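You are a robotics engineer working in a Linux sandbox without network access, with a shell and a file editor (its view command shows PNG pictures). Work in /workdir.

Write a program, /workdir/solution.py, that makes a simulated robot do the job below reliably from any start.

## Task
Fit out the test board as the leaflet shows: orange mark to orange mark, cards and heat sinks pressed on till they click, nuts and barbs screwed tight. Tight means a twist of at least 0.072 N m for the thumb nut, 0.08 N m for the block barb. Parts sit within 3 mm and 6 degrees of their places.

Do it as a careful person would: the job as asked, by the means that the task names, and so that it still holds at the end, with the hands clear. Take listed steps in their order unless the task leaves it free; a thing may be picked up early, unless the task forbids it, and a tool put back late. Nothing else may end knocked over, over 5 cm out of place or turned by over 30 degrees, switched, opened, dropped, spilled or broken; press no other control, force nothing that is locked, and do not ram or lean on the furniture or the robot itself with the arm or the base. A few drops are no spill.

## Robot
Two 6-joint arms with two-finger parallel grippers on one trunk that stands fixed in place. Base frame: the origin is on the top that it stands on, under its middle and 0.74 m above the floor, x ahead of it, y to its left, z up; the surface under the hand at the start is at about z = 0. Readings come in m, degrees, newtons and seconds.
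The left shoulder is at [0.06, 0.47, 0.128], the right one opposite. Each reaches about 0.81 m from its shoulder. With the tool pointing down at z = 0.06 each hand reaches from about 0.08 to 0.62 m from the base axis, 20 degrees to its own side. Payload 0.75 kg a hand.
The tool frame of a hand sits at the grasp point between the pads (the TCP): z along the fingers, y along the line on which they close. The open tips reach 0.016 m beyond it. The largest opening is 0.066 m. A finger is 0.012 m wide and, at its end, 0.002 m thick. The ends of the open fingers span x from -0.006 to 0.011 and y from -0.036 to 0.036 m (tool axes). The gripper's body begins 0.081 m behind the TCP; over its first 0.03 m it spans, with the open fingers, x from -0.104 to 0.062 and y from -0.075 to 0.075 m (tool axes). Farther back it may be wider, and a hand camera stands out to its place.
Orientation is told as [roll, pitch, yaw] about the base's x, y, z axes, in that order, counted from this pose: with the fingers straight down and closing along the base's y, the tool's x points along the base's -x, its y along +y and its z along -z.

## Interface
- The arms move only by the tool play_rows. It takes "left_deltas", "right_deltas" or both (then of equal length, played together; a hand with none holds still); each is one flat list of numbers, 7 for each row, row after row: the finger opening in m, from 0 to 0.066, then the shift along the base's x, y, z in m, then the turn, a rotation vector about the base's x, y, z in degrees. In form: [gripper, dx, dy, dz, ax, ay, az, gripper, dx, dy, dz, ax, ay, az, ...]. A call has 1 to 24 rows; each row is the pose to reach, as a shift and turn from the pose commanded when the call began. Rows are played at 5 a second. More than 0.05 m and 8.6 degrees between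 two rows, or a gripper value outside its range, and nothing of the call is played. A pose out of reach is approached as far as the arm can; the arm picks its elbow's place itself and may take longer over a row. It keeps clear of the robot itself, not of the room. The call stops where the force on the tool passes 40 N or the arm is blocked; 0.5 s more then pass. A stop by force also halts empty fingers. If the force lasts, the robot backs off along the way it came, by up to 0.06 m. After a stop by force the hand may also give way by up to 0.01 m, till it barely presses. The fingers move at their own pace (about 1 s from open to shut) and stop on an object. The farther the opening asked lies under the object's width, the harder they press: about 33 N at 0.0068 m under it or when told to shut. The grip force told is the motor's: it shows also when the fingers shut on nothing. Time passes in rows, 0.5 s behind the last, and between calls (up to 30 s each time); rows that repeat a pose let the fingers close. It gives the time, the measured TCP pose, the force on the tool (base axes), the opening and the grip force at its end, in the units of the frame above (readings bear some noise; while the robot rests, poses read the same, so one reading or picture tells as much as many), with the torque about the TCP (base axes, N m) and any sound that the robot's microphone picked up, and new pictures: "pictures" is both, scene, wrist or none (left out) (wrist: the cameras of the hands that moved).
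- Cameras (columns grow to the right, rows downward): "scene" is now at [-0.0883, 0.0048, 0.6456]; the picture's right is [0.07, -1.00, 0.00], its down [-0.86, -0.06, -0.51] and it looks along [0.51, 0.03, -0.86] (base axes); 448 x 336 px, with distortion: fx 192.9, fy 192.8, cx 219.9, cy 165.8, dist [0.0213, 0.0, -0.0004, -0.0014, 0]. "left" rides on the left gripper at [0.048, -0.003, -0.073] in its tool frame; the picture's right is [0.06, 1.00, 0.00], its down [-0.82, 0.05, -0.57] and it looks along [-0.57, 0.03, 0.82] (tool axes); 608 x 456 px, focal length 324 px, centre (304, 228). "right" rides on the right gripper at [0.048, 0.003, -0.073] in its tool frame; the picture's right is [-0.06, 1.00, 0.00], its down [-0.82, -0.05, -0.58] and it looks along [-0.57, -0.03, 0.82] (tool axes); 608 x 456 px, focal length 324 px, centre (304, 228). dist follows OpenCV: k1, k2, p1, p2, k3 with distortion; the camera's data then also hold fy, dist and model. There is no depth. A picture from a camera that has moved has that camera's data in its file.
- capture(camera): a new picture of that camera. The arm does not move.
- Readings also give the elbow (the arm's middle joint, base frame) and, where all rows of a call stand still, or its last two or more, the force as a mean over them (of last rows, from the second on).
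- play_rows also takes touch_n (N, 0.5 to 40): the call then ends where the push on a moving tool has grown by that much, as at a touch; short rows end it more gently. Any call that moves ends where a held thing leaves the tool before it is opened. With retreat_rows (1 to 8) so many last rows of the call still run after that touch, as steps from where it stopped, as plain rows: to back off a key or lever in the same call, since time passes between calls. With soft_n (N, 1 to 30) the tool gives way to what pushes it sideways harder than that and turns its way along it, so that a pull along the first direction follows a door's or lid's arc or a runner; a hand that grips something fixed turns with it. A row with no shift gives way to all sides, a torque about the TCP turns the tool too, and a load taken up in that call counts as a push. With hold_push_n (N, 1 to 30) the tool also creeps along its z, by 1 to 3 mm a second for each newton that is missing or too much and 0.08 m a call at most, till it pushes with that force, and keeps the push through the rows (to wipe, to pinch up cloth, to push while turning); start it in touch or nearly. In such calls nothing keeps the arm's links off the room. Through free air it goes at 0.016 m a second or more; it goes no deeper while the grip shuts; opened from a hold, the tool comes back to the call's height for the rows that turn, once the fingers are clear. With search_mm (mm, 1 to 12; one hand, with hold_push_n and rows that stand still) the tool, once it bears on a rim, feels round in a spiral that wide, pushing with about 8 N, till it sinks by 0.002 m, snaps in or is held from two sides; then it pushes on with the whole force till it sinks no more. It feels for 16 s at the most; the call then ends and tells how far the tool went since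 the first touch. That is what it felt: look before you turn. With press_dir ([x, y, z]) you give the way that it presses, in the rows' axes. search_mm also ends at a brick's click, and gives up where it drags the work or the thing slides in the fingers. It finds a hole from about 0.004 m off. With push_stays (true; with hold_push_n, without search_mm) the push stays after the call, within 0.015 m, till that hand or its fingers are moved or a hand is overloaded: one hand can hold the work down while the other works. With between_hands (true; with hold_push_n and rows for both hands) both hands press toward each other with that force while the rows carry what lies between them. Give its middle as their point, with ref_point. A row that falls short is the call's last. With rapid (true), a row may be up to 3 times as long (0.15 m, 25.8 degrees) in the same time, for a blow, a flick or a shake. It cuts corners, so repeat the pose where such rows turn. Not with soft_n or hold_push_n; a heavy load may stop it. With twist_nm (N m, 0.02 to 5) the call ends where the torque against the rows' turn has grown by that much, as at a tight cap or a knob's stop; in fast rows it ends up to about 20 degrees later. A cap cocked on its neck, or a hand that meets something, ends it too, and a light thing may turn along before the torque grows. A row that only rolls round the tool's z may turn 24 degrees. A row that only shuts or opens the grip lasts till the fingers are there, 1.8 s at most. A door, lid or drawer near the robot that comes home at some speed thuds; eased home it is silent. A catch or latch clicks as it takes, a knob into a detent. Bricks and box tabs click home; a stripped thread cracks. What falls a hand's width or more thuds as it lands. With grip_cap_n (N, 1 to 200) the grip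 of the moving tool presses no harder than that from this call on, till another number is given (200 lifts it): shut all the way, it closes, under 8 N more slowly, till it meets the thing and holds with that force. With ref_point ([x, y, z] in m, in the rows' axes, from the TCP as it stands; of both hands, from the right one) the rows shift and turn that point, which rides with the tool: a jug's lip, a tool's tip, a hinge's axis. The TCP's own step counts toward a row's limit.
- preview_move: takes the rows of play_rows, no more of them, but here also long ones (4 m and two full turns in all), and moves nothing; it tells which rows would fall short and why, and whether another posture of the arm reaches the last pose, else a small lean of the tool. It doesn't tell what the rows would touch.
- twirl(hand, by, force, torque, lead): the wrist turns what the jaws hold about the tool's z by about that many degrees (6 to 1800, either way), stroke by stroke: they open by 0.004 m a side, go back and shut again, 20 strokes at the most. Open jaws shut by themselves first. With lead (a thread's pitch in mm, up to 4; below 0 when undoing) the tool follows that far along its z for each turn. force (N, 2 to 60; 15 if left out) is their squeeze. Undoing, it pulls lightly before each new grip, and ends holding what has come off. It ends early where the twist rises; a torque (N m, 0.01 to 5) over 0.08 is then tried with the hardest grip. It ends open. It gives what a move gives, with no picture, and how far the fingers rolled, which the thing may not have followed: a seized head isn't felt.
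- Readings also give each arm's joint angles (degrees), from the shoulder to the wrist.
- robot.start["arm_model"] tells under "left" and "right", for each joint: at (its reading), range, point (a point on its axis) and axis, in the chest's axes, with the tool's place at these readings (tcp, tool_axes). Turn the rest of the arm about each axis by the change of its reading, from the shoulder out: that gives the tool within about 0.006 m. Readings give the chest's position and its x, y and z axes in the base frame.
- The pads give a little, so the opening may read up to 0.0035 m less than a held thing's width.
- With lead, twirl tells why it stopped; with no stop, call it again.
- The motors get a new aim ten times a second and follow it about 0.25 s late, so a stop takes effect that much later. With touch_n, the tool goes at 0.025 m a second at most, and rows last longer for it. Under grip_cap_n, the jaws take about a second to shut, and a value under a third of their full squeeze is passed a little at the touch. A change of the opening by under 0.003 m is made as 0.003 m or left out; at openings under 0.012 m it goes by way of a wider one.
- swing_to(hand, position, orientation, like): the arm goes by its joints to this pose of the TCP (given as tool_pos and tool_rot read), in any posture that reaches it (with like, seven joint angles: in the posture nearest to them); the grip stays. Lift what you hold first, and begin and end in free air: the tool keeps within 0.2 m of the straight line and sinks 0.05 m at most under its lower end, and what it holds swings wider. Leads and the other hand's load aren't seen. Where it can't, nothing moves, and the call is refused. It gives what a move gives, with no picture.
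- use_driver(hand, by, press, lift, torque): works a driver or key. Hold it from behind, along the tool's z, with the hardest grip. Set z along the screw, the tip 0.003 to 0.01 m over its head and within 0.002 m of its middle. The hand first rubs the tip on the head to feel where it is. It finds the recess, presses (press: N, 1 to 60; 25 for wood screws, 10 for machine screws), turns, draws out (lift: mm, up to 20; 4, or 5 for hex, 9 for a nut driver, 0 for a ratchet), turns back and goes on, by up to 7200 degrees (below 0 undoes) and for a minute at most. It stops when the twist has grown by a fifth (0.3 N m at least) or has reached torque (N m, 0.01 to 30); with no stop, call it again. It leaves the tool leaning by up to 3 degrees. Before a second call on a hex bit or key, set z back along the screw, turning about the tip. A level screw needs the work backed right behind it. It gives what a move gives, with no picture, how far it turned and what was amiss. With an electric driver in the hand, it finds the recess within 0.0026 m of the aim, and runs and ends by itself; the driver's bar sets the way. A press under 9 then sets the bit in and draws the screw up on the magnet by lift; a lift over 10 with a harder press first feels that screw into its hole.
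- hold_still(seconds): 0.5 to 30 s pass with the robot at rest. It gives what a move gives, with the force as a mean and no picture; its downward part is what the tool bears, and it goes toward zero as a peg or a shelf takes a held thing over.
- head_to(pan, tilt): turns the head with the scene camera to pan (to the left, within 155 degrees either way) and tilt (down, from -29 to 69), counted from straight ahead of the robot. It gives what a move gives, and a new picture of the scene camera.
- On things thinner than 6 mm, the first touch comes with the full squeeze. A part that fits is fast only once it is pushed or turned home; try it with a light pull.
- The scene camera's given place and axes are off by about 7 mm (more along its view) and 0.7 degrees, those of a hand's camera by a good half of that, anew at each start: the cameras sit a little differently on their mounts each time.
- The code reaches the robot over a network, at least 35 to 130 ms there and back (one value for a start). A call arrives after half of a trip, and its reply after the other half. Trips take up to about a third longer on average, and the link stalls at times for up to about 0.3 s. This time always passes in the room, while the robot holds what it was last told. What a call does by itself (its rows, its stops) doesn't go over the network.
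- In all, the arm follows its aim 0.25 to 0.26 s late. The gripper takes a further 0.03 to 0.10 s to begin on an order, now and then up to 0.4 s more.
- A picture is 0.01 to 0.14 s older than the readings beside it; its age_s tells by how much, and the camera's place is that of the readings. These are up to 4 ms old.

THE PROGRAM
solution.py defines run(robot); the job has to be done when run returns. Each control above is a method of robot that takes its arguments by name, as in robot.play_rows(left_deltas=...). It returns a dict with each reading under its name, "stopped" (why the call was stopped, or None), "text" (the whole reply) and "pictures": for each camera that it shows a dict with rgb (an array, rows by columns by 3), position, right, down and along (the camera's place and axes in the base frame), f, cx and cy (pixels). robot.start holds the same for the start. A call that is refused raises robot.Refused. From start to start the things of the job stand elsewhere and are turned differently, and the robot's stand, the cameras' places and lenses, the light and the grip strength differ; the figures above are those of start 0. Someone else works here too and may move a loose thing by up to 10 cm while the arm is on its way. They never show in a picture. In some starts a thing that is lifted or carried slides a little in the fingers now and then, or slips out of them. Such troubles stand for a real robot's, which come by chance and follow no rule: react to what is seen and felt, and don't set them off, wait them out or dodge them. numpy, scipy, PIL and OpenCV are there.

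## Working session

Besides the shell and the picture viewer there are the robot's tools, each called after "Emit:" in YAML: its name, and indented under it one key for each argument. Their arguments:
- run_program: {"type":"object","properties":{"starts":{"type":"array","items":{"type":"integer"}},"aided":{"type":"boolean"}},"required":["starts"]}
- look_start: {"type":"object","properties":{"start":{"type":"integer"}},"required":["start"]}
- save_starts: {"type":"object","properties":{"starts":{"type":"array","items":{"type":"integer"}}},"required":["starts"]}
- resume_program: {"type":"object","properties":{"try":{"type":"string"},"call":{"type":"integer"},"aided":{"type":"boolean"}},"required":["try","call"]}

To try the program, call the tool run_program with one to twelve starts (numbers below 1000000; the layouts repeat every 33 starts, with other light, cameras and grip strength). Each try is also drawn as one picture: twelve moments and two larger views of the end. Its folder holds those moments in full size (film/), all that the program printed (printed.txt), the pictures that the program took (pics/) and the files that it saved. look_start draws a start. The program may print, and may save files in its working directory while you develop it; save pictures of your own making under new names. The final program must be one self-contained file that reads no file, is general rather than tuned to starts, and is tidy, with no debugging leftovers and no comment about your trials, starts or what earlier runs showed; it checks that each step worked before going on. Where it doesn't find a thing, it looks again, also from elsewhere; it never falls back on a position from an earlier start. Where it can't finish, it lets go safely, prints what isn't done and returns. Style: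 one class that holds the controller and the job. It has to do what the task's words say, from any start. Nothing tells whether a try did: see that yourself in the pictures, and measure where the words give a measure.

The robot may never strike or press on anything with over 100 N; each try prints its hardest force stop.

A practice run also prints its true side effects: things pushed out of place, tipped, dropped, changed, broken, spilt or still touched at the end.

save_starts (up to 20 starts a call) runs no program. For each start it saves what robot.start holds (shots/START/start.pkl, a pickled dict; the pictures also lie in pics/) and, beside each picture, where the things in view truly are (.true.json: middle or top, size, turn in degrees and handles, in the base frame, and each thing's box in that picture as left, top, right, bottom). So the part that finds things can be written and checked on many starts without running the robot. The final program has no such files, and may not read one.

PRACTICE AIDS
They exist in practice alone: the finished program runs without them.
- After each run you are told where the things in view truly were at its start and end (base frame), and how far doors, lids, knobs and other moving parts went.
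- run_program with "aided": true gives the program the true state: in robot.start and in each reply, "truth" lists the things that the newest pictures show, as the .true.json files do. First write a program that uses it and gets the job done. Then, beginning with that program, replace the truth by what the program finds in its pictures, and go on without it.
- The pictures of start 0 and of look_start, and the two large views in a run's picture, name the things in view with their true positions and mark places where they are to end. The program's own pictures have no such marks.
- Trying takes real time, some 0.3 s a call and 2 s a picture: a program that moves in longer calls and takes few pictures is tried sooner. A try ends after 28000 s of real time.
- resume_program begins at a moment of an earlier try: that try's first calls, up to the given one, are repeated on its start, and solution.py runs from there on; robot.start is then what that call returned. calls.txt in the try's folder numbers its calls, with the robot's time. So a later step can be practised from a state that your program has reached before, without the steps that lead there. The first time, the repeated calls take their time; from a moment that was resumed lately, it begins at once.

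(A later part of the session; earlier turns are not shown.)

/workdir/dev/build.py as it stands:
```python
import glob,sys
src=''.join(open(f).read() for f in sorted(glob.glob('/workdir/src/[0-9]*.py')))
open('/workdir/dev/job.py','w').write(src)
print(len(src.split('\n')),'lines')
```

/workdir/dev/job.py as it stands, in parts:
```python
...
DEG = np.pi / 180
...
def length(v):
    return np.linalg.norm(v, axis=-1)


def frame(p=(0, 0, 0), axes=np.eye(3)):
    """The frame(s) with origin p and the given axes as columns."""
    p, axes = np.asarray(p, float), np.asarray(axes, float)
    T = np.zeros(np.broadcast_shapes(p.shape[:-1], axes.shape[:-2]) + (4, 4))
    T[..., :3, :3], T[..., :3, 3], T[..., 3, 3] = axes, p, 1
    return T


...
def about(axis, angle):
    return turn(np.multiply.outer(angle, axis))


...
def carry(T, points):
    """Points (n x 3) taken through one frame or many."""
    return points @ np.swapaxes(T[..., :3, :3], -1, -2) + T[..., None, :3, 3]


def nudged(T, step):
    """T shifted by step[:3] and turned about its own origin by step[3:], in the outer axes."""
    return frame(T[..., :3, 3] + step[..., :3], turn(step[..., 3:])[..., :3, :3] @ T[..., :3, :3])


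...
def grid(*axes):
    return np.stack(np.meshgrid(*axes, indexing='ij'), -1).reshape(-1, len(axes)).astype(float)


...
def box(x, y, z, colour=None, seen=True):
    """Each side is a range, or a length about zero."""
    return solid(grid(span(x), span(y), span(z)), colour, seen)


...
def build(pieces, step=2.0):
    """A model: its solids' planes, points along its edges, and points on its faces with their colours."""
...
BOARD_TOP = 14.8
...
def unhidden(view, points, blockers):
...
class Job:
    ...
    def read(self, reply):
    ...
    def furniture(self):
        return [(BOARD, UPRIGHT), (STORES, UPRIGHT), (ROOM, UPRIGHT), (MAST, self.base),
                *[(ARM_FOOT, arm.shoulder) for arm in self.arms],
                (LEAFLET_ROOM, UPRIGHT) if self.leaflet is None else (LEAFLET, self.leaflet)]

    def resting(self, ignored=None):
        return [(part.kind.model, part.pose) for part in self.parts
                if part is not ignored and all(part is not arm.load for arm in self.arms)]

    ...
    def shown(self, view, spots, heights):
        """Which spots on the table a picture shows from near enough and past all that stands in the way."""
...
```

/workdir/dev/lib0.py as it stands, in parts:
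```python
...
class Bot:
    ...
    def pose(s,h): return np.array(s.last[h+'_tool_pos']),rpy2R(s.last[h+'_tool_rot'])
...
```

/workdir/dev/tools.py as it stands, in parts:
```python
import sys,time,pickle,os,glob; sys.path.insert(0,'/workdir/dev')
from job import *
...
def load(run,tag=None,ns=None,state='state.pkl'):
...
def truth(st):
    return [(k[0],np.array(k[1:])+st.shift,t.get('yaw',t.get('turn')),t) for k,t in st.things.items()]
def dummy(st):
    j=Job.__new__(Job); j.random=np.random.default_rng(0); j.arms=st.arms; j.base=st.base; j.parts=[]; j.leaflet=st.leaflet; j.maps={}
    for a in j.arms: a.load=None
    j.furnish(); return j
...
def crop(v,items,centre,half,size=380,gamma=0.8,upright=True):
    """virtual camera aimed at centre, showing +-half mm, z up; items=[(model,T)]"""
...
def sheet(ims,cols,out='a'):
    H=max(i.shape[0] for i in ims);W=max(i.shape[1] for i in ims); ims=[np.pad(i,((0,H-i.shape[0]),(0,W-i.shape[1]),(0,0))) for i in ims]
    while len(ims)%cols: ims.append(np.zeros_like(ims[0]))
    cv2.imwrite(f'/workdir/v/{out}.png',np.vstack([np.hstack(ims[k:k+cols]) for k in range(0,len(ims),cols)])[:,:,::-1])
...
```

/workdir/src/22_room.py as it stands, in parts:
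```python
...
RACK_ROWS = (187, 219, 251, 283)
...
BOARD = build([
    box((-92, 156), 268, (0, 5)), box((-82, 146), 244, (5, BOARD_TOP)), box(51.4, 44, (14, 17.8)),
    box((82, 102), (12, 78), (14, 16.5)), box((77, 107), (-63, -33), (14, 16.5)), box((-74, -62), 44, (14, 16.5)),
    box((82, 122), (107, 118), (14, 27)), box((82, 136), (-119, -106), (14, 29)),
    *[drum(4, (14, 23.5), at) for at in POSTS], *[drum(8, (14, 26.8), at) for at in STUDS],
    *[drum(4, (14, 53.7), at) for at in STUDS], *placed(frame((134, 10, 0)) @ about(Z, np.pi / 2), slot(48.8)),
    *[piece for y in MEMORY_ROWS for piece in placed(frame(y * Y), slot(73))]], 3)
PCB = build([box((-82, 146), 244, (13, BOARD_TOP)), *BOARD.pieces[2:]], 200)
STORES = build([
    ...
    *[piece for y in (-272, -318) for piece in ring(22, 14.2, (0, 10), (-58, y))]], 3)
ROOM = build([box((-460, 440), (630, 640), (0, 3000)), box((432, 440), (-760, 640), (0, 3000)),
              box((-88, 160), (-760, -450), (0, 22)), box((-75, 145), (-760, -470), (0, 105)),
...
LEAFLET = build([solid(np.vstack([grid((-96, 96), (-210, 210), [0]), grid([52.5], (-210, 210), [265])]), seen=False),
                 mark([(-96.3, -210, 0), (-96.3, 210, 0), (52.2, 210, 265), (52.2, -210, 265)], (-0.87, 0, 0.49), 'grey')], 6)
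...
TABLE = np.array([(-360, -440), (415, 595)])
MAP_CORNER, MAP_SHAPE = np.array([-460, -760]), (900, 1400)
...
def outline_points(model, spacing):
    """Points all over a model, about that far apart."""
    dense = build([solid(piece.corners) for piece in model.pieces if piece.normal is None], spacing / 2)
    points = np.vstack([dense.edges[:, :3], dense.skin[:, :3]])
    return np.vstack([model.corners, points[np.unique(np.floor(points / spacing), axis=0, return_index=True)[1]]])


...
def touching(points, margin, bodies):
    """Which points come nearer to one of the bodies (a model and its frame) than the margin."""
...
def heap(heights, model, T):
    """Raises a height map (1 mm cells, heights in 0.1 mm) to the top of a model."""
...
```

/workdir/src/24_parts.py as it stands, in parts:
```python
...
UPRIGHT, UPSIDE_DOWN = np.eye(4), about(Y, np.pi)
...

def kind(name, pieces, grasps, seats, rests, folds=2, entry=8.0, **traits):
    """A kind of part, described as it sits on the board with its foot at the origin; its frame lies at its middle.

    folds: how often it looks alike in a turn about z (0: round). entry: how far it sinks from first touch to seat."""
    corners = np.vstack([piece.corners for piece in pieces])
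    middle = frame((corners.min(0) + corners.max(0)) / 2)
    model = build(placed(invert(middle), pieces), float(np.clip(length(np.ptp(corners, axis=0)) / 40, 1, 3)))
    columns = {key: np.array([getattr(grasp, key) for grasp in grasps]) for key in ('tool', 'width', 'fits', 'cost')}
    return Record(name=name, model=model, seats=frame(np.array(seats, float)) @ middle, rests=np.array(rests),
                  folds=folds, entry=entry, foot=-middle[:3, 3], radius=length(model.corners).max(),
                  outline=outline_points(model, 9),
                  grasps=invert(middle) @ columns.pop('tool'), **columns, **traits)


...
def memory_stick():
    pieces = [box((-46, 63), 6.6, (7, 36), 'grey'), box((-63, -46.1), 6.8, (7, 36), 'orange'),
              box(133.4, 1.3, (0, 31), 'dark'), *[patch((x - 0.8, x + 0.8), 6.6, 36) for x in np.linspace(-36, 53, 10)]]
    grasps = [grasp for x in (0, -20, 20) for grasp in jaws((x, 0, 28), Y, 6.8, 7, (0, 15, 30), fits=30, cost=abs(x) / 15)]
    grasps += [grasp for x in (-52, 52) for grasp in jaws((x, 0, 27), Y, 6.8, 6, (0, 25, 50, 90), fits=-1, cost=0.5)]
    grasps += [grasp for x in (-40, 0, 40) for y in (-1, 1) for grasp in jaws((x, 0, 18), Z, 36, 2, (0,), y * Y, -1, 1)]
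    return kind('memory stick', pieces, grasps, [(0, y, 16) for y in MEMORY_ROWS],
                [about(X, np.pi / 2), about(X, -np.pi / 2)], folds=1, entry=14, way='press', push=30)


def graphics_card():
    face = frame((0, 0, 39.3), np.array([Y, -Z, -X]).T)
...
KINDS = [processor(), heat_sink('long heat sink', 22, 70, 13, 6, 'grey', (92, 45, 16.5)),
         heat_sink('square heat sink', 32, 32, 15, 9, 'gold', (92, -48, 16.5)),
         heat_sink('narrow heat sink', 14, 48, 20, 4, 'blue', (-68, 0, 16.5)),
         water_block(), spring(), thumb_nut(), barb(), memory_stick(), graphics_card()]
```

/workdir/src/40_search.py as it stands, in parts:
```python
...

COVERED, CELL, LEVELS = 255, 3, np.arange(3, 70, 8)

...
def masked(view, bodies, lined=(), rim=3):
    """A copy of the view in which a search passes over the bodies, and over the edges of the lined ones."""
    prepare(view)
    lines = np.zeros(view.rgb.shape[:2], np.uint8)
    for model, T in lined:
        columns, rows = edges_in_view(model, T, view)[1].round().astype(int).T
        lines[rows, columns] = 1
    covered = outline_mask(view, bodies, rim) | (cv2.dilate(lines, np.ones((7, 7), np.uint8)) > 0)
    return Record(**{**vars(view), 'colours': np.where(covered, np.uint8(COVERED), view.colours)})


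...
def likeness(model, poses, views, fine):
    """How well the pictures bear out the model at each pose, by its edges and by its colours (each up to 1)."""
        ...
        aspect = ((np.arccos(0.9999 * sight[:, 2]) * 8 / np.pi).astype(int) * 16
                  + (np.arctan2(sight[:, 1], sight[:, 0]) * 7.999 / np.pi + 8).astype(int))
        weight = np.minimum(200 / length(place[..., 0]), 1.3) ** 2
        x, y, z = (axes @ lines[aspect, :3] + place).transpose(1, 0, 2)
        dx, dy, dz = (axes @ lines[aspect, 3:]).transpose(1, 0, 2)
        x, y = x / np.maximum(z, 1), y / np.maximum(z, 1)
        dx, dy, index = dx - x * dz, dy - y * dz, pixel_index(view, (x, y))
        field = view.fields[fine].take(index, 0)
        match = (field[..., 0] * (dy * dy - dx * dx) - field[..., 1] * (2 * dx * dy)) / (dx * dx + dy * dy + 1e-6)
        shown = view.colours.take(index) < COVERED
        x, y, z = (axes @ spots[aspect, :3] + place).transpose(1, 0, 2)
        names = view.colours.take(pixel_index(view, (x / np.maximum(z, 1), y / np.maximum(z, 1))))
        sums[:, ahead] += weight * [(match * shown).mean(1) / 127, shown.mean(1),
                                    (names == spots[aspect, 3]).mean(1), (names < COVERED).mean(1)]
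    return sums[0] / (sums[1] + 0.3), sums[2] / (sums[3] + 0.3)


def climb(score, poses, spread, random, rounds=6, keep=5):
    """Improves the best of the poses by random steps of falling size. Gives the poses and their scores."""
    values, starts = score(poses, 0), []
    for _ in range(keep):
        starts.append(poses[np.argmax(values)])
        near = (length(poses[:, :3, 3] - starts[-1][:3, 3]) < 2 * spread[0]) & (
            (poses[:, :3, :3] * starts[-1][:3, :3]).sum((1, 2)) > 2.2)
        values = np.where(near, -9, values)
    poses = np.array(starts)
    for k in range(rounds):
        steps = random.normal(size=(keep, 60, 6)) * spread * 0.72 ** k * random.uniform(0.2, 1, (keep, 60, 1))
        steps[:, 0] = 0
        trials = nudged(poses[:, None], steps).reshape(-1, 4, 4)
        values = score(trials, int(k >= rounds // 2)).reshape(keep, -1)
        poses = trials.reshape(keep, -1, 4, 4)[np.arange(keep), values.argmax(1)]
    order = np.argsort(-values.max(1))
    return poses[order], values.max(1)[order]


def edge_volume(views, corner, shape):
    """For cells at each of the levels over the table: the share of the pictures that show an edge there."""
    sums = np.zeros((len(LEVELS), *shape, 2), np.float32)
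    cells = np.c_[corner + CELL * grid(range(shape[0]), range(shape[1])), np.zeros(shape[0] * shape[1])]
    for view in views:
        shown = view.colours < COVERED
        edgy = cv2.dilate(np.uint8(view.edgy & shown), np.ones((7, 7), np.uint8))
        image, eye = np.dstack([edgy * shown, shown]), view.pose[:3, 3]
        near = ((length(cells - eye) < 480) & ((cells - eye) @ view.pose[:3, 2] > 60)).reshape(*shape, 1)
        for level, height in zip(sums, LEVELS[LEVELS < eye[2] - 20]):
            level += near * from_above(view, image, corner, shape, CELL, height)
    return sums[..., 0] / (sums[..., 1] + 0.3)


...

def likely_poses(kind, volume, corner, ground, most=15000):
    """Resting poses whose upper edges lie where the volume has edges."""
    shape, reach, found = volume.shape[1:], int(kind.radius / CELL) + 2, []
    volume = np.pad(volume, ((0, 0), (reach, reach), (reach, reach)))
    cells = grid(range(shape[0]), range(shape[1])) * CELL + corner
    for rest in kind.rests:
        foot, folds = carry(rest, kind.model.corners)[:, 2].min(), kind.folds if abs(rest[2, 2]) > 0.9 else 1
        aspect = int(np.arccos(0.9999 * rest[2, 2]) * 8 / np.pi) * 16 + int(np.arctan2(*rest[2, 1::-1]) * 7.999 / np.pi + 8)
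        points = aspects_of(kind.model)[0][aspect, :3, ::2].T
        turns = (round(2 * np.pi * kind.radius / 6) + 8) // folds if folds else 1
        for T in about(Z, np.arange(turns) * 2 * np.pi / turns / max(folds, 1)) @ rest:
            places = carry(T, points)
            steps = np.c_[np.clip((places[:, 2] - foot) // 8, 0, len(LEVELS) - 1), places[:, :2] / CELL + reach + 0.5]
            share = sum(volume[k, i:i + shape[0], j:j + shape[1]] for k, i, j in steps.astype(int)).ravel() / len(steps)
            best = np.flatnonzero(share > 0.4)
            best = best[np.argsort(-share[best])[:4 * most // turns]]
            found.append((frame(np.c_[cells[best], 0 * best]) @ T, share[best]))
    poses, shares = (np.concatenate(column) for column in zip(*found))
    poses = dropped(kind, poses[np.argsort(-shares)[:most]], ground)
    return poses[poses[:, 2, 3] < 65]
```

View /workdir/v/a.png

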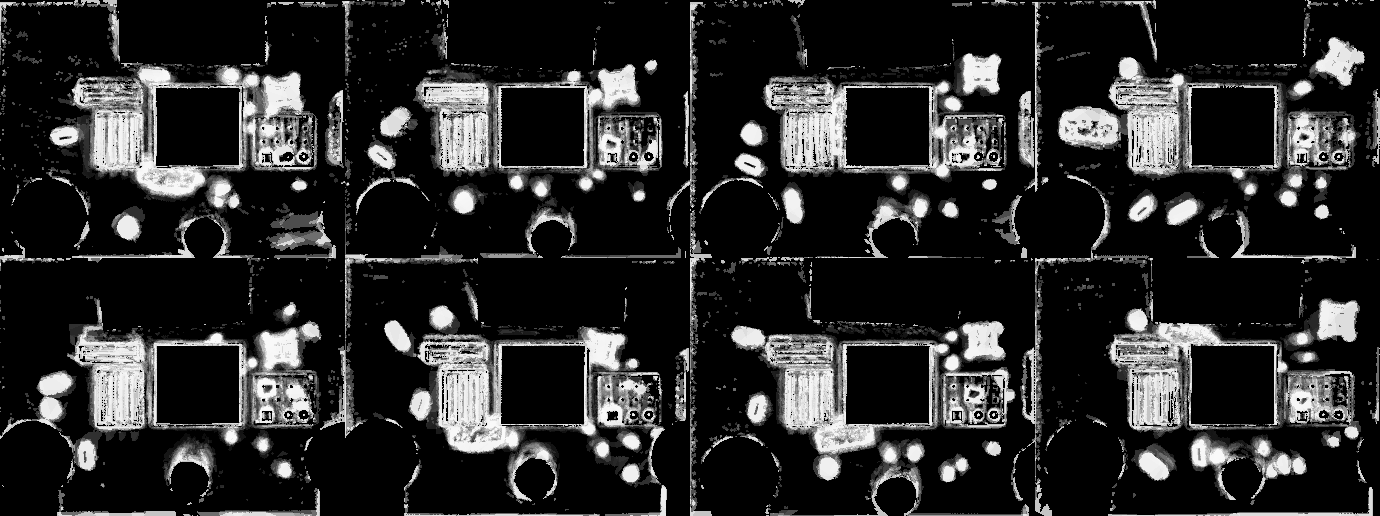

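```bash
cd /workdir && python3 - <<'E'
s=open('src/40_search.py').read()
a=s.index('def climb('); b=s.index('def edge_volume(')
s=s[:a]+'''def distinct(kind, poses, values, count):
    """The best of the poses that differ from each other, three at most in one place."""
    chosen = []
    while len(chosen) < count and len(values) and values.max() > 0:
        best = poses[np.argmax(values)]
        chosen.append(best)
        away, axes = length(poses[:, :3, 3] - best[:3, 3]), np.einsum('nij,ij->nj', poses[:, :3, :3], best[:3, :3])
        heading = (1, axes[:, 0], np.abs(axes[:, 0]))[kind.folds]
        crowded = sum(length(pose[:3, 3] - best[:3, 3]) < 14 for pose in chosen) >= 3
        values = np.where((away < 7) & (axes[:, 2] > 0.85) & (heading > 0.85) | (away < 14) & crowded, 0, values)
    return np.reshape(chosen, (-1, 4, 4))


def climb(score, poses, spread, random, rounds=6):
    """Improves each of the poses by random steps of falling size. Gives the poses and their scores, best first."""
    for k in range(rounds):
        steps = random.normal(size=(len(poses), 60, 6)) * spread * 0.72 ** k * random.uniform(0.2, 1, (len(poses), 60, 1))
        steps[:, 0] = 0
        trials = nudged(poses[:, None], steps)
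        values = score(trials.reshape(-1, 4, 4), int(k >= rounds // 2)).reshape(len(poses), -1)
        poses = trials[np.arange(len(poses)), values.argmax(1)]
    order = np.argsort(-values.max(1))
    return poses[order], values.max(1)[order]


'''+s[b:]
s=s.replace("COVERED, CELL, LEVELS = 255, 3, np.arange(3, 70, 8)","EXPLAINED, COVERED = 254, 255\nCELL, LEVELS = 3, np.arange(3, 70, 8)")
s=s.replace("'colours': np.where(covered, np.uint8(COVERED), view.colours)","'colours': np.maximum(view.colours, covered * np.uint8(EXPLAINED))")
s=s.replace("        shown = view.colours.take(index) < COVERED\n","        behind = view.colours.take(index)\n        shown = behind < EXPLAINED\n")
s=s.replace("[(match * shown).mean(1) / 127, shown.mean(1),","[(match * shown).mean(1) / 127, shown.mean(1) + 0.15 * (behind == EXPLAINED).mean(1),")
s=s.replace("(names < COVERED).mean(1)]","(names < EXPLAINED).mean(1)]")
s=s.replace("        shown = view.colours < COVERED","        shown = view.colours < EXPLAINED")
s=s.replace("    for rest in kind.rests:\n        foot","    for rest in [*kind.rests, *kind.leans]:\n        foot")
s=s.replace("most=15000","most=30000").replace("share > 0.4","share > 0.45")
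open('src/40_search.py','w').write(s)
s=open('src/24_parts.py').read()
s=s.replace("def kind(name, pieces, grasps, seats, rests, folds=2, entry=8.0, **traits):","def kind(name, pieces, grasps, seats, rests, folds=2, entry=8.0, leans=(), homes=(), **traits):")
s=s.replace("outline=outline_points(model, 9),","outline=outline_points(model, 9),\n                  leans=leans, homes=(frame(np.reshape(homes, (-1, 1, 3))) @ about(Z, [0, np.pi])).reshape(-1, 4, 4),")
s=s.replace("folds=1, entry=14, way='press', push=30)","folds=1, entry=14, way='press', push=30,\n                homes=[(-8, y, 22) for y in RACK_ROWS])")
s=s.replace("                way='press', push=30)\n\n\n# In","                way='press', push=30, homes=[(125, 260, 36)], leans=about(Y, np.radians([-60, -30, 0, 30, 60, -120, 120])))\n\n\n# In")
open('src/24_parts.py','w').write(s)
s=open('src/22_room.py').read()
s=s.replace("ROOM = build([box((-460","RACK = build([box((-88, 72), (171, 299), (0, 18)), box((105, 149), (172, 348), (0, 28))], 200)\nROOM = build([box((-460",1)
open('src/22_room.py','w').write(s)
E
cat > src/70_find.py <<'E'

    # -------------------------------------------------------------------------- finding the parts

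    def find_leaflet(self, views):
        def score(poses, fine):
            return likeness(LEAFLET, poses, views, fine)[0]

        seeds = grid(np.arange(300, 345, 5), np.arange(-80, 105, 5), np.radians([-4, -2, 0, 2, 4]))
        poses = frame(seeds * (1, 1, 0)) @ about(Z, seeds[:, 2])
        poses, values = climb(score, poses[np.argsort(-score(poses, 0))[:8]], (3, 3, 0, 0, 0, DEG), self.random)
        if values[0] > 0.3:
            self.leaflet = poses[0]

    def ground(self, ignored=None):
        """The height map of what a part can lie on."""
        heights = np.zeros(MAP_SHAPE, np.int16)
        for model, T in self.furniture()[:-1 if self.leaflet is None else None] + self.resting(ignored):
            heap(heights, model, T)
        return heights

    def candidates(self, kind, views, poses, count, known):
        """The best fits to the pictures that grow out of the poses and the known ones, best first."""
        def score(poses, fine):
            edges, tints = likeness(kind.model, poses, views, fine)
            return edges + 0.5 * tints

        poses = np.vstack([distinct(kind, poses, score(poses, 0), count), known])
        if not len(poses):
            return []
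        sway = min(8 / kind.radius, 0.25)
        poses, values = climb(score, poses, (3, 3, 1.5, sway / 2, sway / 2, sway), self.random)
        poses, values = climb(score, poses[:count], (1.5, 1.5, 1.5, sway / 2, sway / 2, sway / 2), self.random)
        return [Record(kind=kind, pose=pose, score=value) for pose, value in zip(poses, values)]
E
python3 dev/build.py
cat > dev/d4.py <<'E'
import sys; sys.path.insert(0,'/workdir/dev')
from tools import *
ims=[]
for r in sys.argv[1:]:
    V,st=load(r); V0=V; j=dummy(st); T=truth(st); j.find_leaflet(V); g=j.ground(); t0=time.process_time()
    F=j.furniture(); V=[masked(masked(v,F[2:],(),8),[(PCB,UPRIGHT)],F[:2]) for v in V]
    shape=tuple((np.ptp(TABLE,axis=0)//CELL).astype(int)); got=[]; line=''
    for grp in ([9],[4],[8],[3],[2],[1],[0],[7,6,5]):
        t=time.process_time(); vol=edge_volume(V,TABLE[0],shape); C=[]; n0=0
        for k in [KINDS[i] for i in grp]:
            P=likely_poses(k,vol,TABLE[0],g); n0+=len(P)
            C+=j.candidates(k,V,P,(24 if len(grp)>1 else 8+len(k.homes)),k.homes)
        out=''; cnt={}; new=[]
        for c in sorted(C,key=lambda c:-c.score):
            k=c.kind; p=c.pose
            if any(touching(carry(p,k.outline),-1.5,[(o.kind.model,o.pose)]).any() or length(p[:3,3]-o.pose[:3,3])<12 for o in got+new): continue
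            cnt[k.name]=cnt.get(k.name,0)+1; new.append(c); c.ok=cnt[k.name]<=len(k.seats)
            if cnt[k.name]>len(k.seats)+1: continue
            n,cc,y,_=min(T,key=lambda t:length(t[1]-p[:3,3])); d=length(cc-p[:3,3])
            out+=' %s%s%.2f%s'%('' if c.ok else '~',k.name[0],c.score,(':%.0f'%d if d>4 else '') if n==k.name and d<15 else '' if not c.ok else ('('+n[:6]+')' if d<30 else '(%.0f,%.0f,%.0f)'%tuple(p[:3,3])))
            if grp==[9] and c.ok: ims+=[crop(v,[(k.model,p)],p[:3,3],90,300) for v in sorted([v for v in V0 if unhidden(v,p[None,:3,3],v.blockers)[0]],key=lambda v:length(v.pose[:3,3]-p[:3,3]))[:2]]
        got+=[c for c in new if c.ok]
        V=[masked(v,[(c.kind.model,c.pose) for c in new if c.ok]+[(RACK,UPRIGHT)]*(grp==[8])) for v in V]
        line+=out+' |'
    print(r,'%.0fs'%(time.process_time()-t0),line)
sheet(ims,6,sys.argv[1])
E
python3 dev/d4.py 013_start13 013_start4 013_start20 013_start5 012_start0 & python3 dev/d4.py 012_start9 013_start30 013_start16 013_start3 012_start23; wait
```

```text
1429 lines
013_start13 21s  g0.85 | w0.91 | m0.65 m0.60 m0.57 m0.55 ~m0.41 | n0.98 ~n0.45 | s0.81 ~s0.63 | l0.89 ~l0.82:13 | p0.75 ~p0.55 | t0.94 t0.93 t0.92 m0.89 m0.85 m0.77 t0.76(mounti) b0.74 m0.70(-10,133,5) ~m0.70 ~t0.67 b0.67 ~b0.56 |
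013_start4 17s  g0.84 | w0.94 | m0.65 m0.55:5 m0.55(-5,156,16) m0.52 ~m0.51 | n0.96 ~n0.49 | s0.86 ~s0.66 | l0.91:6 ~l0.73 | p0.96 ~p0.50 | t1.00 t0.93 m0.92 t0.91 m0.91 t0.91 m0.88 b0.80 ~t0.69 m0.66(126,133,8) ~m0.64 b0.62(proces) ~b0.59:8 |
013_start20 16s  g0.82(33,132,20) | w0.98 | m0.67 m0.66(-7,188,22) m0.58(-40,-157,3) m0.52 ~m0.52 | n1.01 ~n0.45 | s1.00 ~s0.58 | l0.97 | p0.89 ~p0.59 | t0.90 t0.90 m0.86 m0.85 m0.79 b0.77 b0.74 t0.68(149,-239,6) m0.64(107,-135,9) ~m0.63 t0.62(123,-135,13) ~t0.62 ~b0.60 |
013_start5 15s  g0.92(33,430,9) | w0.88 | m0.60 m0.57 m0.51 m0.50:5 ~m0.41 | n0.95 ~n0.79:12 | s0.85 ~s0.64 | l0.97 | p0.93 ~p0.52 | t0.97 m0.92 m0.91 t0.91 m0.89 t0.89 b0.71 b0.69 m0.68(-190,259,7) t0.67(-38,133,10) ~t0.66 ~b0.65 ~m0.62 |
012_start0 15s  g0.74 ~g0.33 | w0.90 | m0.73 m0.59 m0.58 m0.53 | n0.93 ~n0.66:13 | s0.82 ~s0.66 | l0.84 ~l0.80:10 | p0.94 ~p0.52 | t0.94 m0.90 t0.89 m0.83 t0.82 b0.82 m0.81 m0.81 ~m0.70 t0.66(72,133,12) b0.65(block ) ~t0.62 ~b0.61 |
012_start9 21s  g0.90 | w0.90 | m0.61 m0.60 m0.60 m0.50 | n0.84 ~n0.41 | s0.78 ~s0.70 | l0.83 ~l0.81:14 | p0.97 ~p0.52 | t0.99 t0.97 t0.94 m0.88 m0.87 m0.83 b0.75 t0.67(131,135,11) m0.64(165,341,8) ~t0.64 ~m0.63 b0.56(proces) ~b0.56 |
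013_start30 18s  g0.78 | w0.89 | m0.67 m0.66 m0.60 m0.56(-10,151,23) ~m0.51 | n0.80 ~n0.52 | s0.90 ~s0.59 | l0.99 | p0.97 ~p0.52 | t0.97 t0.96 t0.92 m0.84 m0.78 b0.77 t0.77:8 ~t0.73 b0.72(proces) ~b0.70 m0.68(49,-134,8) m0.65(166,343,6) ~m0.63 |
013_start16 16s  g0.74(-116,130,12) ~g0.28 | w0.90 | m0.65 m0.59 m0.56(175,393,29) m0.54 ~m0.54 | n0.92 | s0.82 ~s0.64 | l0.73(81,-132,12) ~l0.72 | p1.03 ~p0.50 | m0.93 t0.91 t0.91 t0.88 m0.88 t0.87 m0.86 b0.77 m0.75(-51,-133,7) ~m0.74 ~t0.70 b0.58(-28,-198,13) ~b0.56 |
013_start3 17s  g0.64 | w0.86 | m0.60 m0.55 m0.55 m0.48 ~m0.45 | n0.96 ~n0.50:13 | s0.89 ~s0.61 | l0.89:11 ~l0.82:13 | p0.77 ~p0.51 | t0.97 m0.91 t0.90 t0.89 t0.84 m0.81 m0.73 b0.72 ~t0.68 b0.68 m0.67(-59,-133,7) ~m0.66 ~b0.65 |
012_start23 18s  g0.92 | w0.95 ~w0.51 | m0.68 m0.66 m0.64 m0.62 ~m0.58 | n0.85 ~n0.51 | s0.79 ~s0.68 | l0.95:4 ~l0.87:11 | p0.92 ~p0.55 | t1.04 t1.01 t0.96 t0.94 m0.91 m0.90 b0.77 m0.74(-70,-134,6) b0.71 ~t0.69 ~b0.67 m0.67(thumb ) |
```

```bash
cd /workdir && python3 - <<'E'
s=open('src/22_room.py').read()
s=s.replace("PCB = build([box((-82, 146), 244, (13, BOARD_TOP)), *BOARD.pieces[2:]], 200)","PCB = build(BOARD.pieces[1:], 200)")
open('src/22_room.py','w').write(s)
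s=open('src/70_find.py').read()
s=s.replace('''            return edges + 0.5 * tints
''','''            at_home = (length(poses[:, None, :3, 3] - kind.homes[:, :3, 3]) < 7).any(1) & (poses[:, 2, 2] > 0.95)
            return edges + 0.5 * tints + 0.25 * at_home
''')
open('src/70_find.py','w').write(s)
s=open('dev/d4.py').read()
s=s.replace("c.ok=cnt[k.name]<=len(k.seats)","c.ok=cnt[k.name]<=len(k.seats) and c.score>0.6+0.12*(len(grp)>1 or grp==[8])")
s=s.replace("if cnt[k.name]>len(k.seats)+1: continue","if cnt[k.name]>len(k.seats)+1 and not (len(grp)>1 and c.score>0.55): continue")
s=s.replace("if n==k.name and d<15 else '' if not c.ok else","+'!'*(not c.ok) if n==k.name and d<15 else '' if not c.ok else")
s=s.replace("    print(r,","""    miss=[t for t in T if t[0] in KIND and not any(o.kind.name==t[0] and length(o.pose[:3,3]-t[1])<15 for o in got)]
    for n,c,*_ in miss:
        W=sorted([v for v in V0 if unhidden(v,c[None],v.blockers)[0]],key=lambda v:length(v.pose[:3,3]-c)); ims2+=[crop(v,[],c,30,150) for v in W[:2]]; line+=' MISS %s %s %d'%(n,c,sum(length(v.pose[:3,3]-c)<450 for v in W))
    print(r,""").replace("ims=[]","ims=[];ims2=[]")+"sheet(ims2,12,sys.argv[1]+'m')\n"
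open('dev/d4.py','w').write(s)
E
python3 dev/build.py
python3 dev/d4.py 013_start13 013_start4 013_start20 013_start5 012_start0 & python3 dev/d4.py 012_start9 013_start30 013_start16 013_start3 012_start23; wait
python3 -c "
import cv2,numpy as np
a=[cv2.imread('/workdir/v/%s.png'%n) for n in ('013_start13','012_start9','013_start13m','012_start9m')]
cv2.imwrite('/workdir/v/a.png',np.vstack(a))"
```

```text
1430 lines
013_start13 22s  g0.85 | w0.91 | m0.90 m0.85 m0.82 m0.80 | n0.98 ~n0.45 | s0.81 ~s0.63 | l0.89 ~l0.82:13! | p0.75 ~p0.55 | t0.94 t0.93 t0.92 m0.89 m0.85 m0.77 t0.76(mounti) b0.74 ~m0.69 ~t0.64 ~t0.64 ~m0.63 ~m0.61 ~m0.59 ~t0.59 ~b0.56 ~b0.55 | MISS mounting spring [-195. -108.    9.] 5 MISS thumb nut [  21. -213.   12.] 7 MISS block barb [ 188. -102.   10.] 12
013_start4 19s  g1.09 | w0.94 | m0.90 m0.80:5 m0.79 m0.76 ~m0.55 | n0.96 ~n0.49 | s0.86 ~s0.66 | l0.91:6 ~l0.68 | p0.96 ~p0.50 | t1.00 t0.93 m0.92 t0.91 m0.91 t0.91 m0.88 b0.80 ~t0.65 ~m0.65 ~t0.64 ~b0.63 ~b0.59:8! ~b0.57 | MISS mounting spring [ -84. -301.   13.] 5 MISS block barb [ -36. -337.   14.] 5
013_start20 17s  g0.81(33,132,21) ~g0.63 | w0.98 | m0.92 m0.91(-7,188,22) m0.77 m0.73(-8,219,22) ~m0.57 | n1.01 ~n0.45 | s1.00 ~s0.57 | l0.97 | p0.89 ~p0.59 | t0.98 t0.94 t0.90 t0.89 m0.83 m0.83 b0.77 b0.74 ~t0.64 ~m0.63 ~t0.61 ~m0.61 ~m0.61 ~m0.60 ~b0.60 ~t0.59 ~t0.59 ~t0.59 ~m0.58 ~m0.57 ~t0.57 | MISS mounting spring [-225.    9.    9.] 3 MISS mounting spring [-139. -311.    9.] 3
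013_start5 15s  g0.92(33,430,9) | w0.88 | m0.85 m0.82 m0.76 m0.75:5 ~m0.41 | n0.95 ~n0.79:12! | s0.85 ~s0.64 | l0.97 | p0.93 ~p0.52 | t0.97 m0.92 m0.91 t0.91 m0.89 t0.89 t0.76 ~t0.69 ~b0.69! ~b0.69! ~t0.67 ~t0.67 ~b0.65 ~t0.64 ~m0.63 ~m0.60 ~m0.59 | MISS mounting spring [   0. -347.   13.] 6 MISS block barb [ 148. -210.   10.] 6 MISS block barb [-187. -166.   10.] 6
012_start0 16s  g0.74 ~g0.39 | w0.90 | m0.98 m0.84 m0.83 m0.78 | n0.93 ~n0.66:13! | s0.82 ~s0.66 | l0.84 ~l0.80:11! | p0.94 ~p0.52 | t0.94 m0.90 t0.89 m0.83 t0.83 m0.82 m0.82 b0.82 ~t0.68 ~m0.66 ~b0.65:15! ~m0.63 ~t0.62 ~b0.61 ~m0.61 ~b0.60 ~m0.59 ~b0.58 ~b0.57 ~b0.57 ~b0.56 ~b0.56 | MISS thumb nut [-110.   22.    8.] 12 MISS block barb [  14. -299.   14.] 5
012_start9 22s  g1.15 | w0.90 | m0.86 m0.85 m0.85 m0.75 ~m0.45 | n0.84 ~n0.41 | s0.78 ~s0.70 | l0.83 ~l0.81:14! | p0.97 ~p0.51 | t0.99 t0.97 t0.94 m0.88 m0.87 m0.83 b0.75 ~t0.66 ~m0.64 ~t0.64 ~m0.62:5! ~t0.62 ~m0.61 ~b0.60 ~b0.59 ~m0.58 ~b0.55 | MISS mounting spring [  73. -129.   14.] 18 MISS thumb nut [ -32. -316.   12.] 5 MISS block barb [ 192. -341.   10.] 3
013_start30 20s  g0.78 | w0.89 | m0.92 m0.91 m0.85 m0.75 ~m0.54 | n0.81 ~n0.52 | s0.90 ~s0.59 | l0.99 | p0.97 ~p0.52 | t0.97 t0.96 t0.92 m0.86 m0.84 m0.78 b0.77 t0.77:8 ~b0.72 ~t0.71 ~t0.71 ~b0.70! ~t0.68 ~t0.66 ~m0.65 ~t0.64 ~t0.63 ~m0.63 ~m0.62 ~m0.61 ~m0.61 ~m0.61 ~b0.56 ~b0.55 | MISS mounting spring [-183.    2.    9.] 10 MISS block barb [-241. -265.   10.] 5
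013_start16 18s  g0.74(-116,130,12) ~g0.44 | w0.90 | m0.90 m0.84 m0.79 m0.79:5 ~m0.56 | n0.92 ~n0.51 | s0.83 ~s0.65 | l0.96 ~l0.84:12! | p1.03 ~p0.50 | m0.93 t0.91 t0.91 t0.88 m0.88 t0.87 m0.85 b0.77 ~t0.70 ~m0.67 ~t0.67 ~m0.66 ~m0.63 ~b0.58 ~t0.57 ~b0.56 ~b0.56 ~m0.55 | MISS mounting spring [   2. -363.    6.] 3 MISS block barb [  52. -342.   14.] 3
013_start3 17s  ~g0.50:7! ~g0.45 | w0.86 | m0.85 m0.80 m0.80 m0.73 ~m0.47 | n0.96 ~n0.62:12! | s0.90 ~s0.61 | l0.89:11 ~l0.83:6! | p0.77 ~p0.50 | t0.97 m0.91 t0.90 t0.89 t0.84 m0.80 m0.73 b0.73 ~t0.68 ~b0.68! ~m0.63 ~m0.62 ~m0.60 ~m0.60 ~b0.54 | MISS graphics card [179. 130.  17.] 7 MISS mounting spring [-230. -114.    9.] 4 MISS block barb [-212. -151.   10.] 4
012_start23 20s  g0.92 | w0.95 ~w0.51 | m0.93 m0.91 m0.89 m0.87 ~m0.56 | n0.85 ~n0.51 | s0.79 ~s0.68 | l0.95:4 ~l0.90:8! | p0.92 ~p0.52 | t1.04 t1.01 t0.96 t0.94 m0.91 m0.90 m0.85 b0.78 ~b0.71! ~t0.69 ~t0.68 ~b0.67 ~m0.65 ~t0.64 ~m0.63 ~b0.63 ~b0.60 ~b0.58 | MISS mounting spring [  -4. -128.   14.] 14 MISS block barb [ 101. -264.   10.] 5
```

View /workdir/v/a.png

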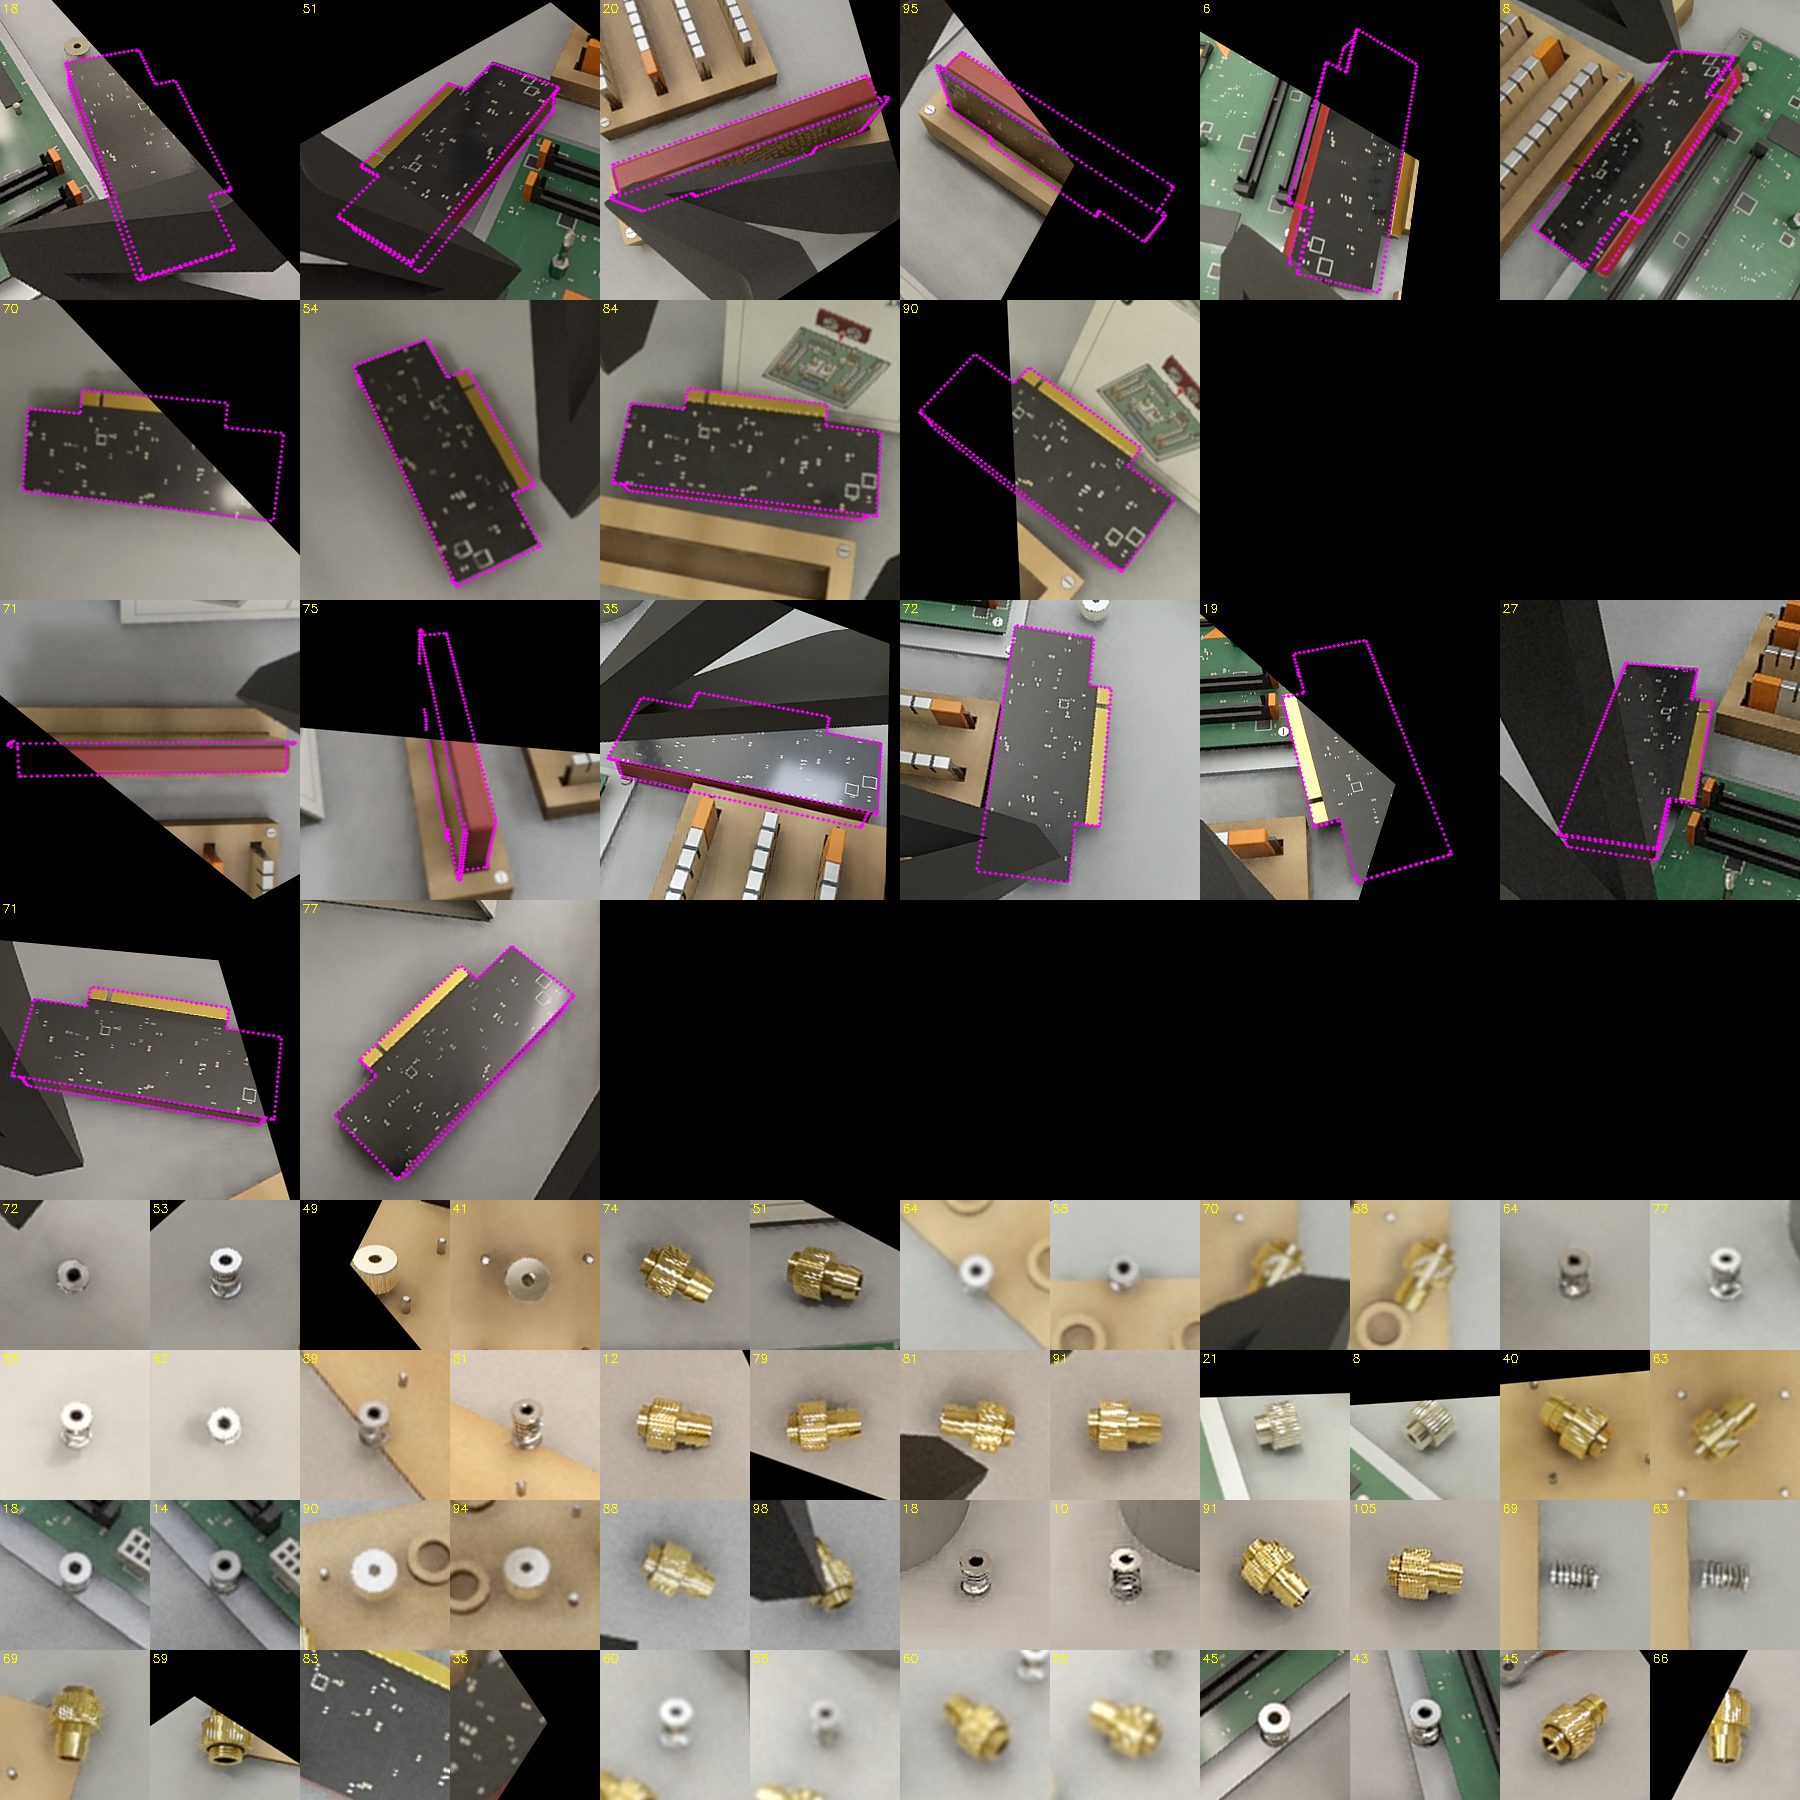

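```bash
cd /workdir && python3 - <<'E'
s=open('src/40_search.py').read()
a=s.index("        match = (field"); b=s.index("        x, y, z = (axes @ spots")
s=s[:a]+'''        behind = view.colours.take(index)
        shown = behind < EXPLAINED
        doubled = np.array([dy * dy - dx * dx, -2 * dx * dy]) * (shown / (dx * dx + dy * dy + np.float32(1e-6)))
        match = (field[..., 0] * doubled[0] + field[..., 1] * doubled[1]) / 127
        one_sided = ((match - (match.sum(1) / (shown.sum(1) + 1e-6))[:, None]) * doubled).mean(2)
'''+s[b:]
s=s.replace("[(match * shown).mean(1) / 127, shown.mean(1) + 0.15 * (behind == EXPLAINED).mean(1),","[match.mean(1) - 0.7 * np.hypot(*one_sided),\n                                    shown.mean(1) + 0.15 * (behind == EXPLAINED).mean(1),")
open('src/40_search.py','w').write(s)
s=open('dev/d4.py').read()
s=s.replace("c.score>0.6+0.12*(len(grp)>1 or grp==[8])","c.score>0.5+0.12*(len(grp)>1 or grp==[8])").replace("c.score>0.55","c.score>0.52")
open('dev/d4.py','w').write(s)
E
python3 dev/build.py
python3 dev/d4.py 013_start13 013_start4 013_start20 013_start5 012_start0 & python3 dev/d4.py 012_start9 013_start30 013_start16 013_start3 012_start23; wait
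```

```text
1433 lines
013_start13 24s  g0.81 | w0.87 | m0.83 m0.83 m0.78 m0.77 ~m0.35 | n0.93 ~n0.48:14! | s0.77 ~s0.60 | l0.88 ~l0.79:13! | p0.74 ~p0.51 | t0.90 t0.90 t0.89 m0.84 m0.83 m0.73 t0.72(mounti) b0.72 m0.66:13 ~m0.61 ~t0.57 ~b0.56 ~m0.55 ~b0.50 | MISS mounting spring [-195. -108.    9.] 5 MISS thumb nut [  21. -213.   12.] 7 MISS block barb [ 188. -102.   10.] 12
013_start4 20s  g1.09 | w0.91 | m0.90 m0.83 m0.76 m0.73 ~m0.47 | n0.91 ~n0.42 | s0.78 ~s0.62 | l0.89:4 ~l0.82:13! | p0.94 ~p0.46 | t0.96 t0.91 m0.89 m0.88 t0.86 t0.85 m0.85 m0.75 b0.71 ~m0.59 ~b0.58 ~t0.56 ~b0.50 | MISS block barb [ -36. -337.   14.] 5
013_start20 21s  g0.76(33,133,21) | w0.95 | m0.86 m0.81(-9,186,22) m0.72 m0.70(-8,219,22) ~m0.52 | n0.98 ~n0.52:12! | s0.95 ~s0.52 | l0.93 | p0.90 ~p0.53 | t0.95 t0.92 t0.90 t0.85 m0.83 m0.82 m0.76 b0.72 b0.72 ~t0.63 ~t0.57 ~m0.57 ~m0.55 ~t0.54 ~b0.53 ~b0.52 | MISS mounting spring [-225.    9.    9.] 3
013_start5 20s  g0.89(33,430,9) | w0.86 | m0.81 m0.79 m0.71 m0.71 | n0.89 ~n0.73:13! | s0.81 ~s0.61 | l0.92 | p0.88 ~p0.50 | t0.95 m0.89 m0.89 t0.87 t0.86 m0.86 t0.71 b0.66 ~t0.63 ~t0.57 ~m0.55 ~b0.53 ~m0.52:14! ~b0.49 | MISS mounting spring [   0. -347.   13.] 6 MISS block barb [-187. -166.   10.] 6
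012_start0 19s  g0.69 ~g0.64:14! | w0.87 | m0.93 m0.81 m0.79 m0.77 | n0.88 ~n0.55:14! | s0.81 ~s0.63 | l0.79 ~l0.74:12! | p0.87 ~p0.52 | t0.93 m0.89 t0.87 t0.80 b0.79 m0.79 m0.77 m0.77 ~t0.61:4! ~m0.58 ~b0.58:5! ~m0.56 ~b0.55 ~m0.54 | MISS thumb nut [-110.   22.    8.] 12 MISS block barb [  14. -299.   14.] 5
012_start9 23s  g1.13 | w0.86 | m0.84 m0.81 m0.80 m0.73 ~m0.37 | n0.77 ~n0.69:13! | s0.73 ~s0.58 | l0.81 ~l0.77 | p0.95 ~p0.49 | t0.95 t0.95 t0.90 m0.85 m0.83 m0.80 b0.72 t0.69 ~m0.58:8! ~m0.57 ~m0.56 ~b0.55 ~m0.55 ~t0.55 ~b0.52 | MISS mounting spring [  73. -129.   14.] 18 MISS block barb [ 192. -341.   10.] 3
013_start30 23s  g0.75 ~g0.35 | w0.86 | m0.89 m0.88 m0.79 m0.74 ~m0.52 | n0.75 ~n0.57:15! | s0.85 ~s0.54 | l0.98 | p0.94 ~p0.49 | t0.92 t0.89 t0.86 m0.82 m0.82 m0.75 b0.73 t0.72:6 m0.71 b0.71(proces) ~t0.60 ~m0.59 ~t0.57 ~m0.52 ~b0.52! | MISS block barb [-241. -265.   10.] 5
013_start16 19s  g0.71(-116,130,12) ~g0.41 | w0.87 | m0.89 m0.87 m0.84 m0.75 ~m0.53 | n0.88 ~n0.42 | s0.78 ~s0.55 | l0.92 ~l0.85:12! | p1.01 ~p0.49 | m0.90 t0.88 t0.87 t0.86 t0.83 m0.82 m0.80 b0.73 ~t0.66 m0.65(129,-253,7) ~m0.62! ~m0.60 ~b0.54 ~m0.54 ~m0.53 ~b0.53 | MISS mounting spring [   2. -363.    6.] 3 MISS block barb [  52. -342.   14.] 3
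013_start3 22s  g0.52 ~g0.42 | w0.82 | m0.85 m0.76 m0.75 m0.71:4 ~m0.44 | n0.91 ~n0.52:15! | s0.83 ~s0.54 | l0.85 | p0.77 ~p0.48 | t0.96 m0.89 t0.88 t0.83 t0.83 m0.80 m0.74 b0.69 m0.68 ~m0.66 ~b0.62! ~m0.56 ~m0.53 ~b0.51 | MISS block barb [-212. -151.   10.] 4
012_start23 22s  g0.88 | w0.92 | m0.90 m0.88 m0.86 m0.85 ~m0.55 | n0.81 ~n0.45:13! | s0.72 ~s0.63 | l0.90 ~l0.77 | p0.93 ~p0.50 | t1.01 t0.99 t0.93 t0.89 ~t0.86 m0.84 m0.84 b0.73 b0.64(proces) ~m0.57 ~b0.56 ~b0.56 ~m0.55 ~b0.54 ~t0.53 ~b0.52 | MISS mounting spring [  -4. -128.   14.] 14 MISS mounting spring [-166.  -38.    9.] 7 MISS block barb [ 101. -264.   10.] 5
```

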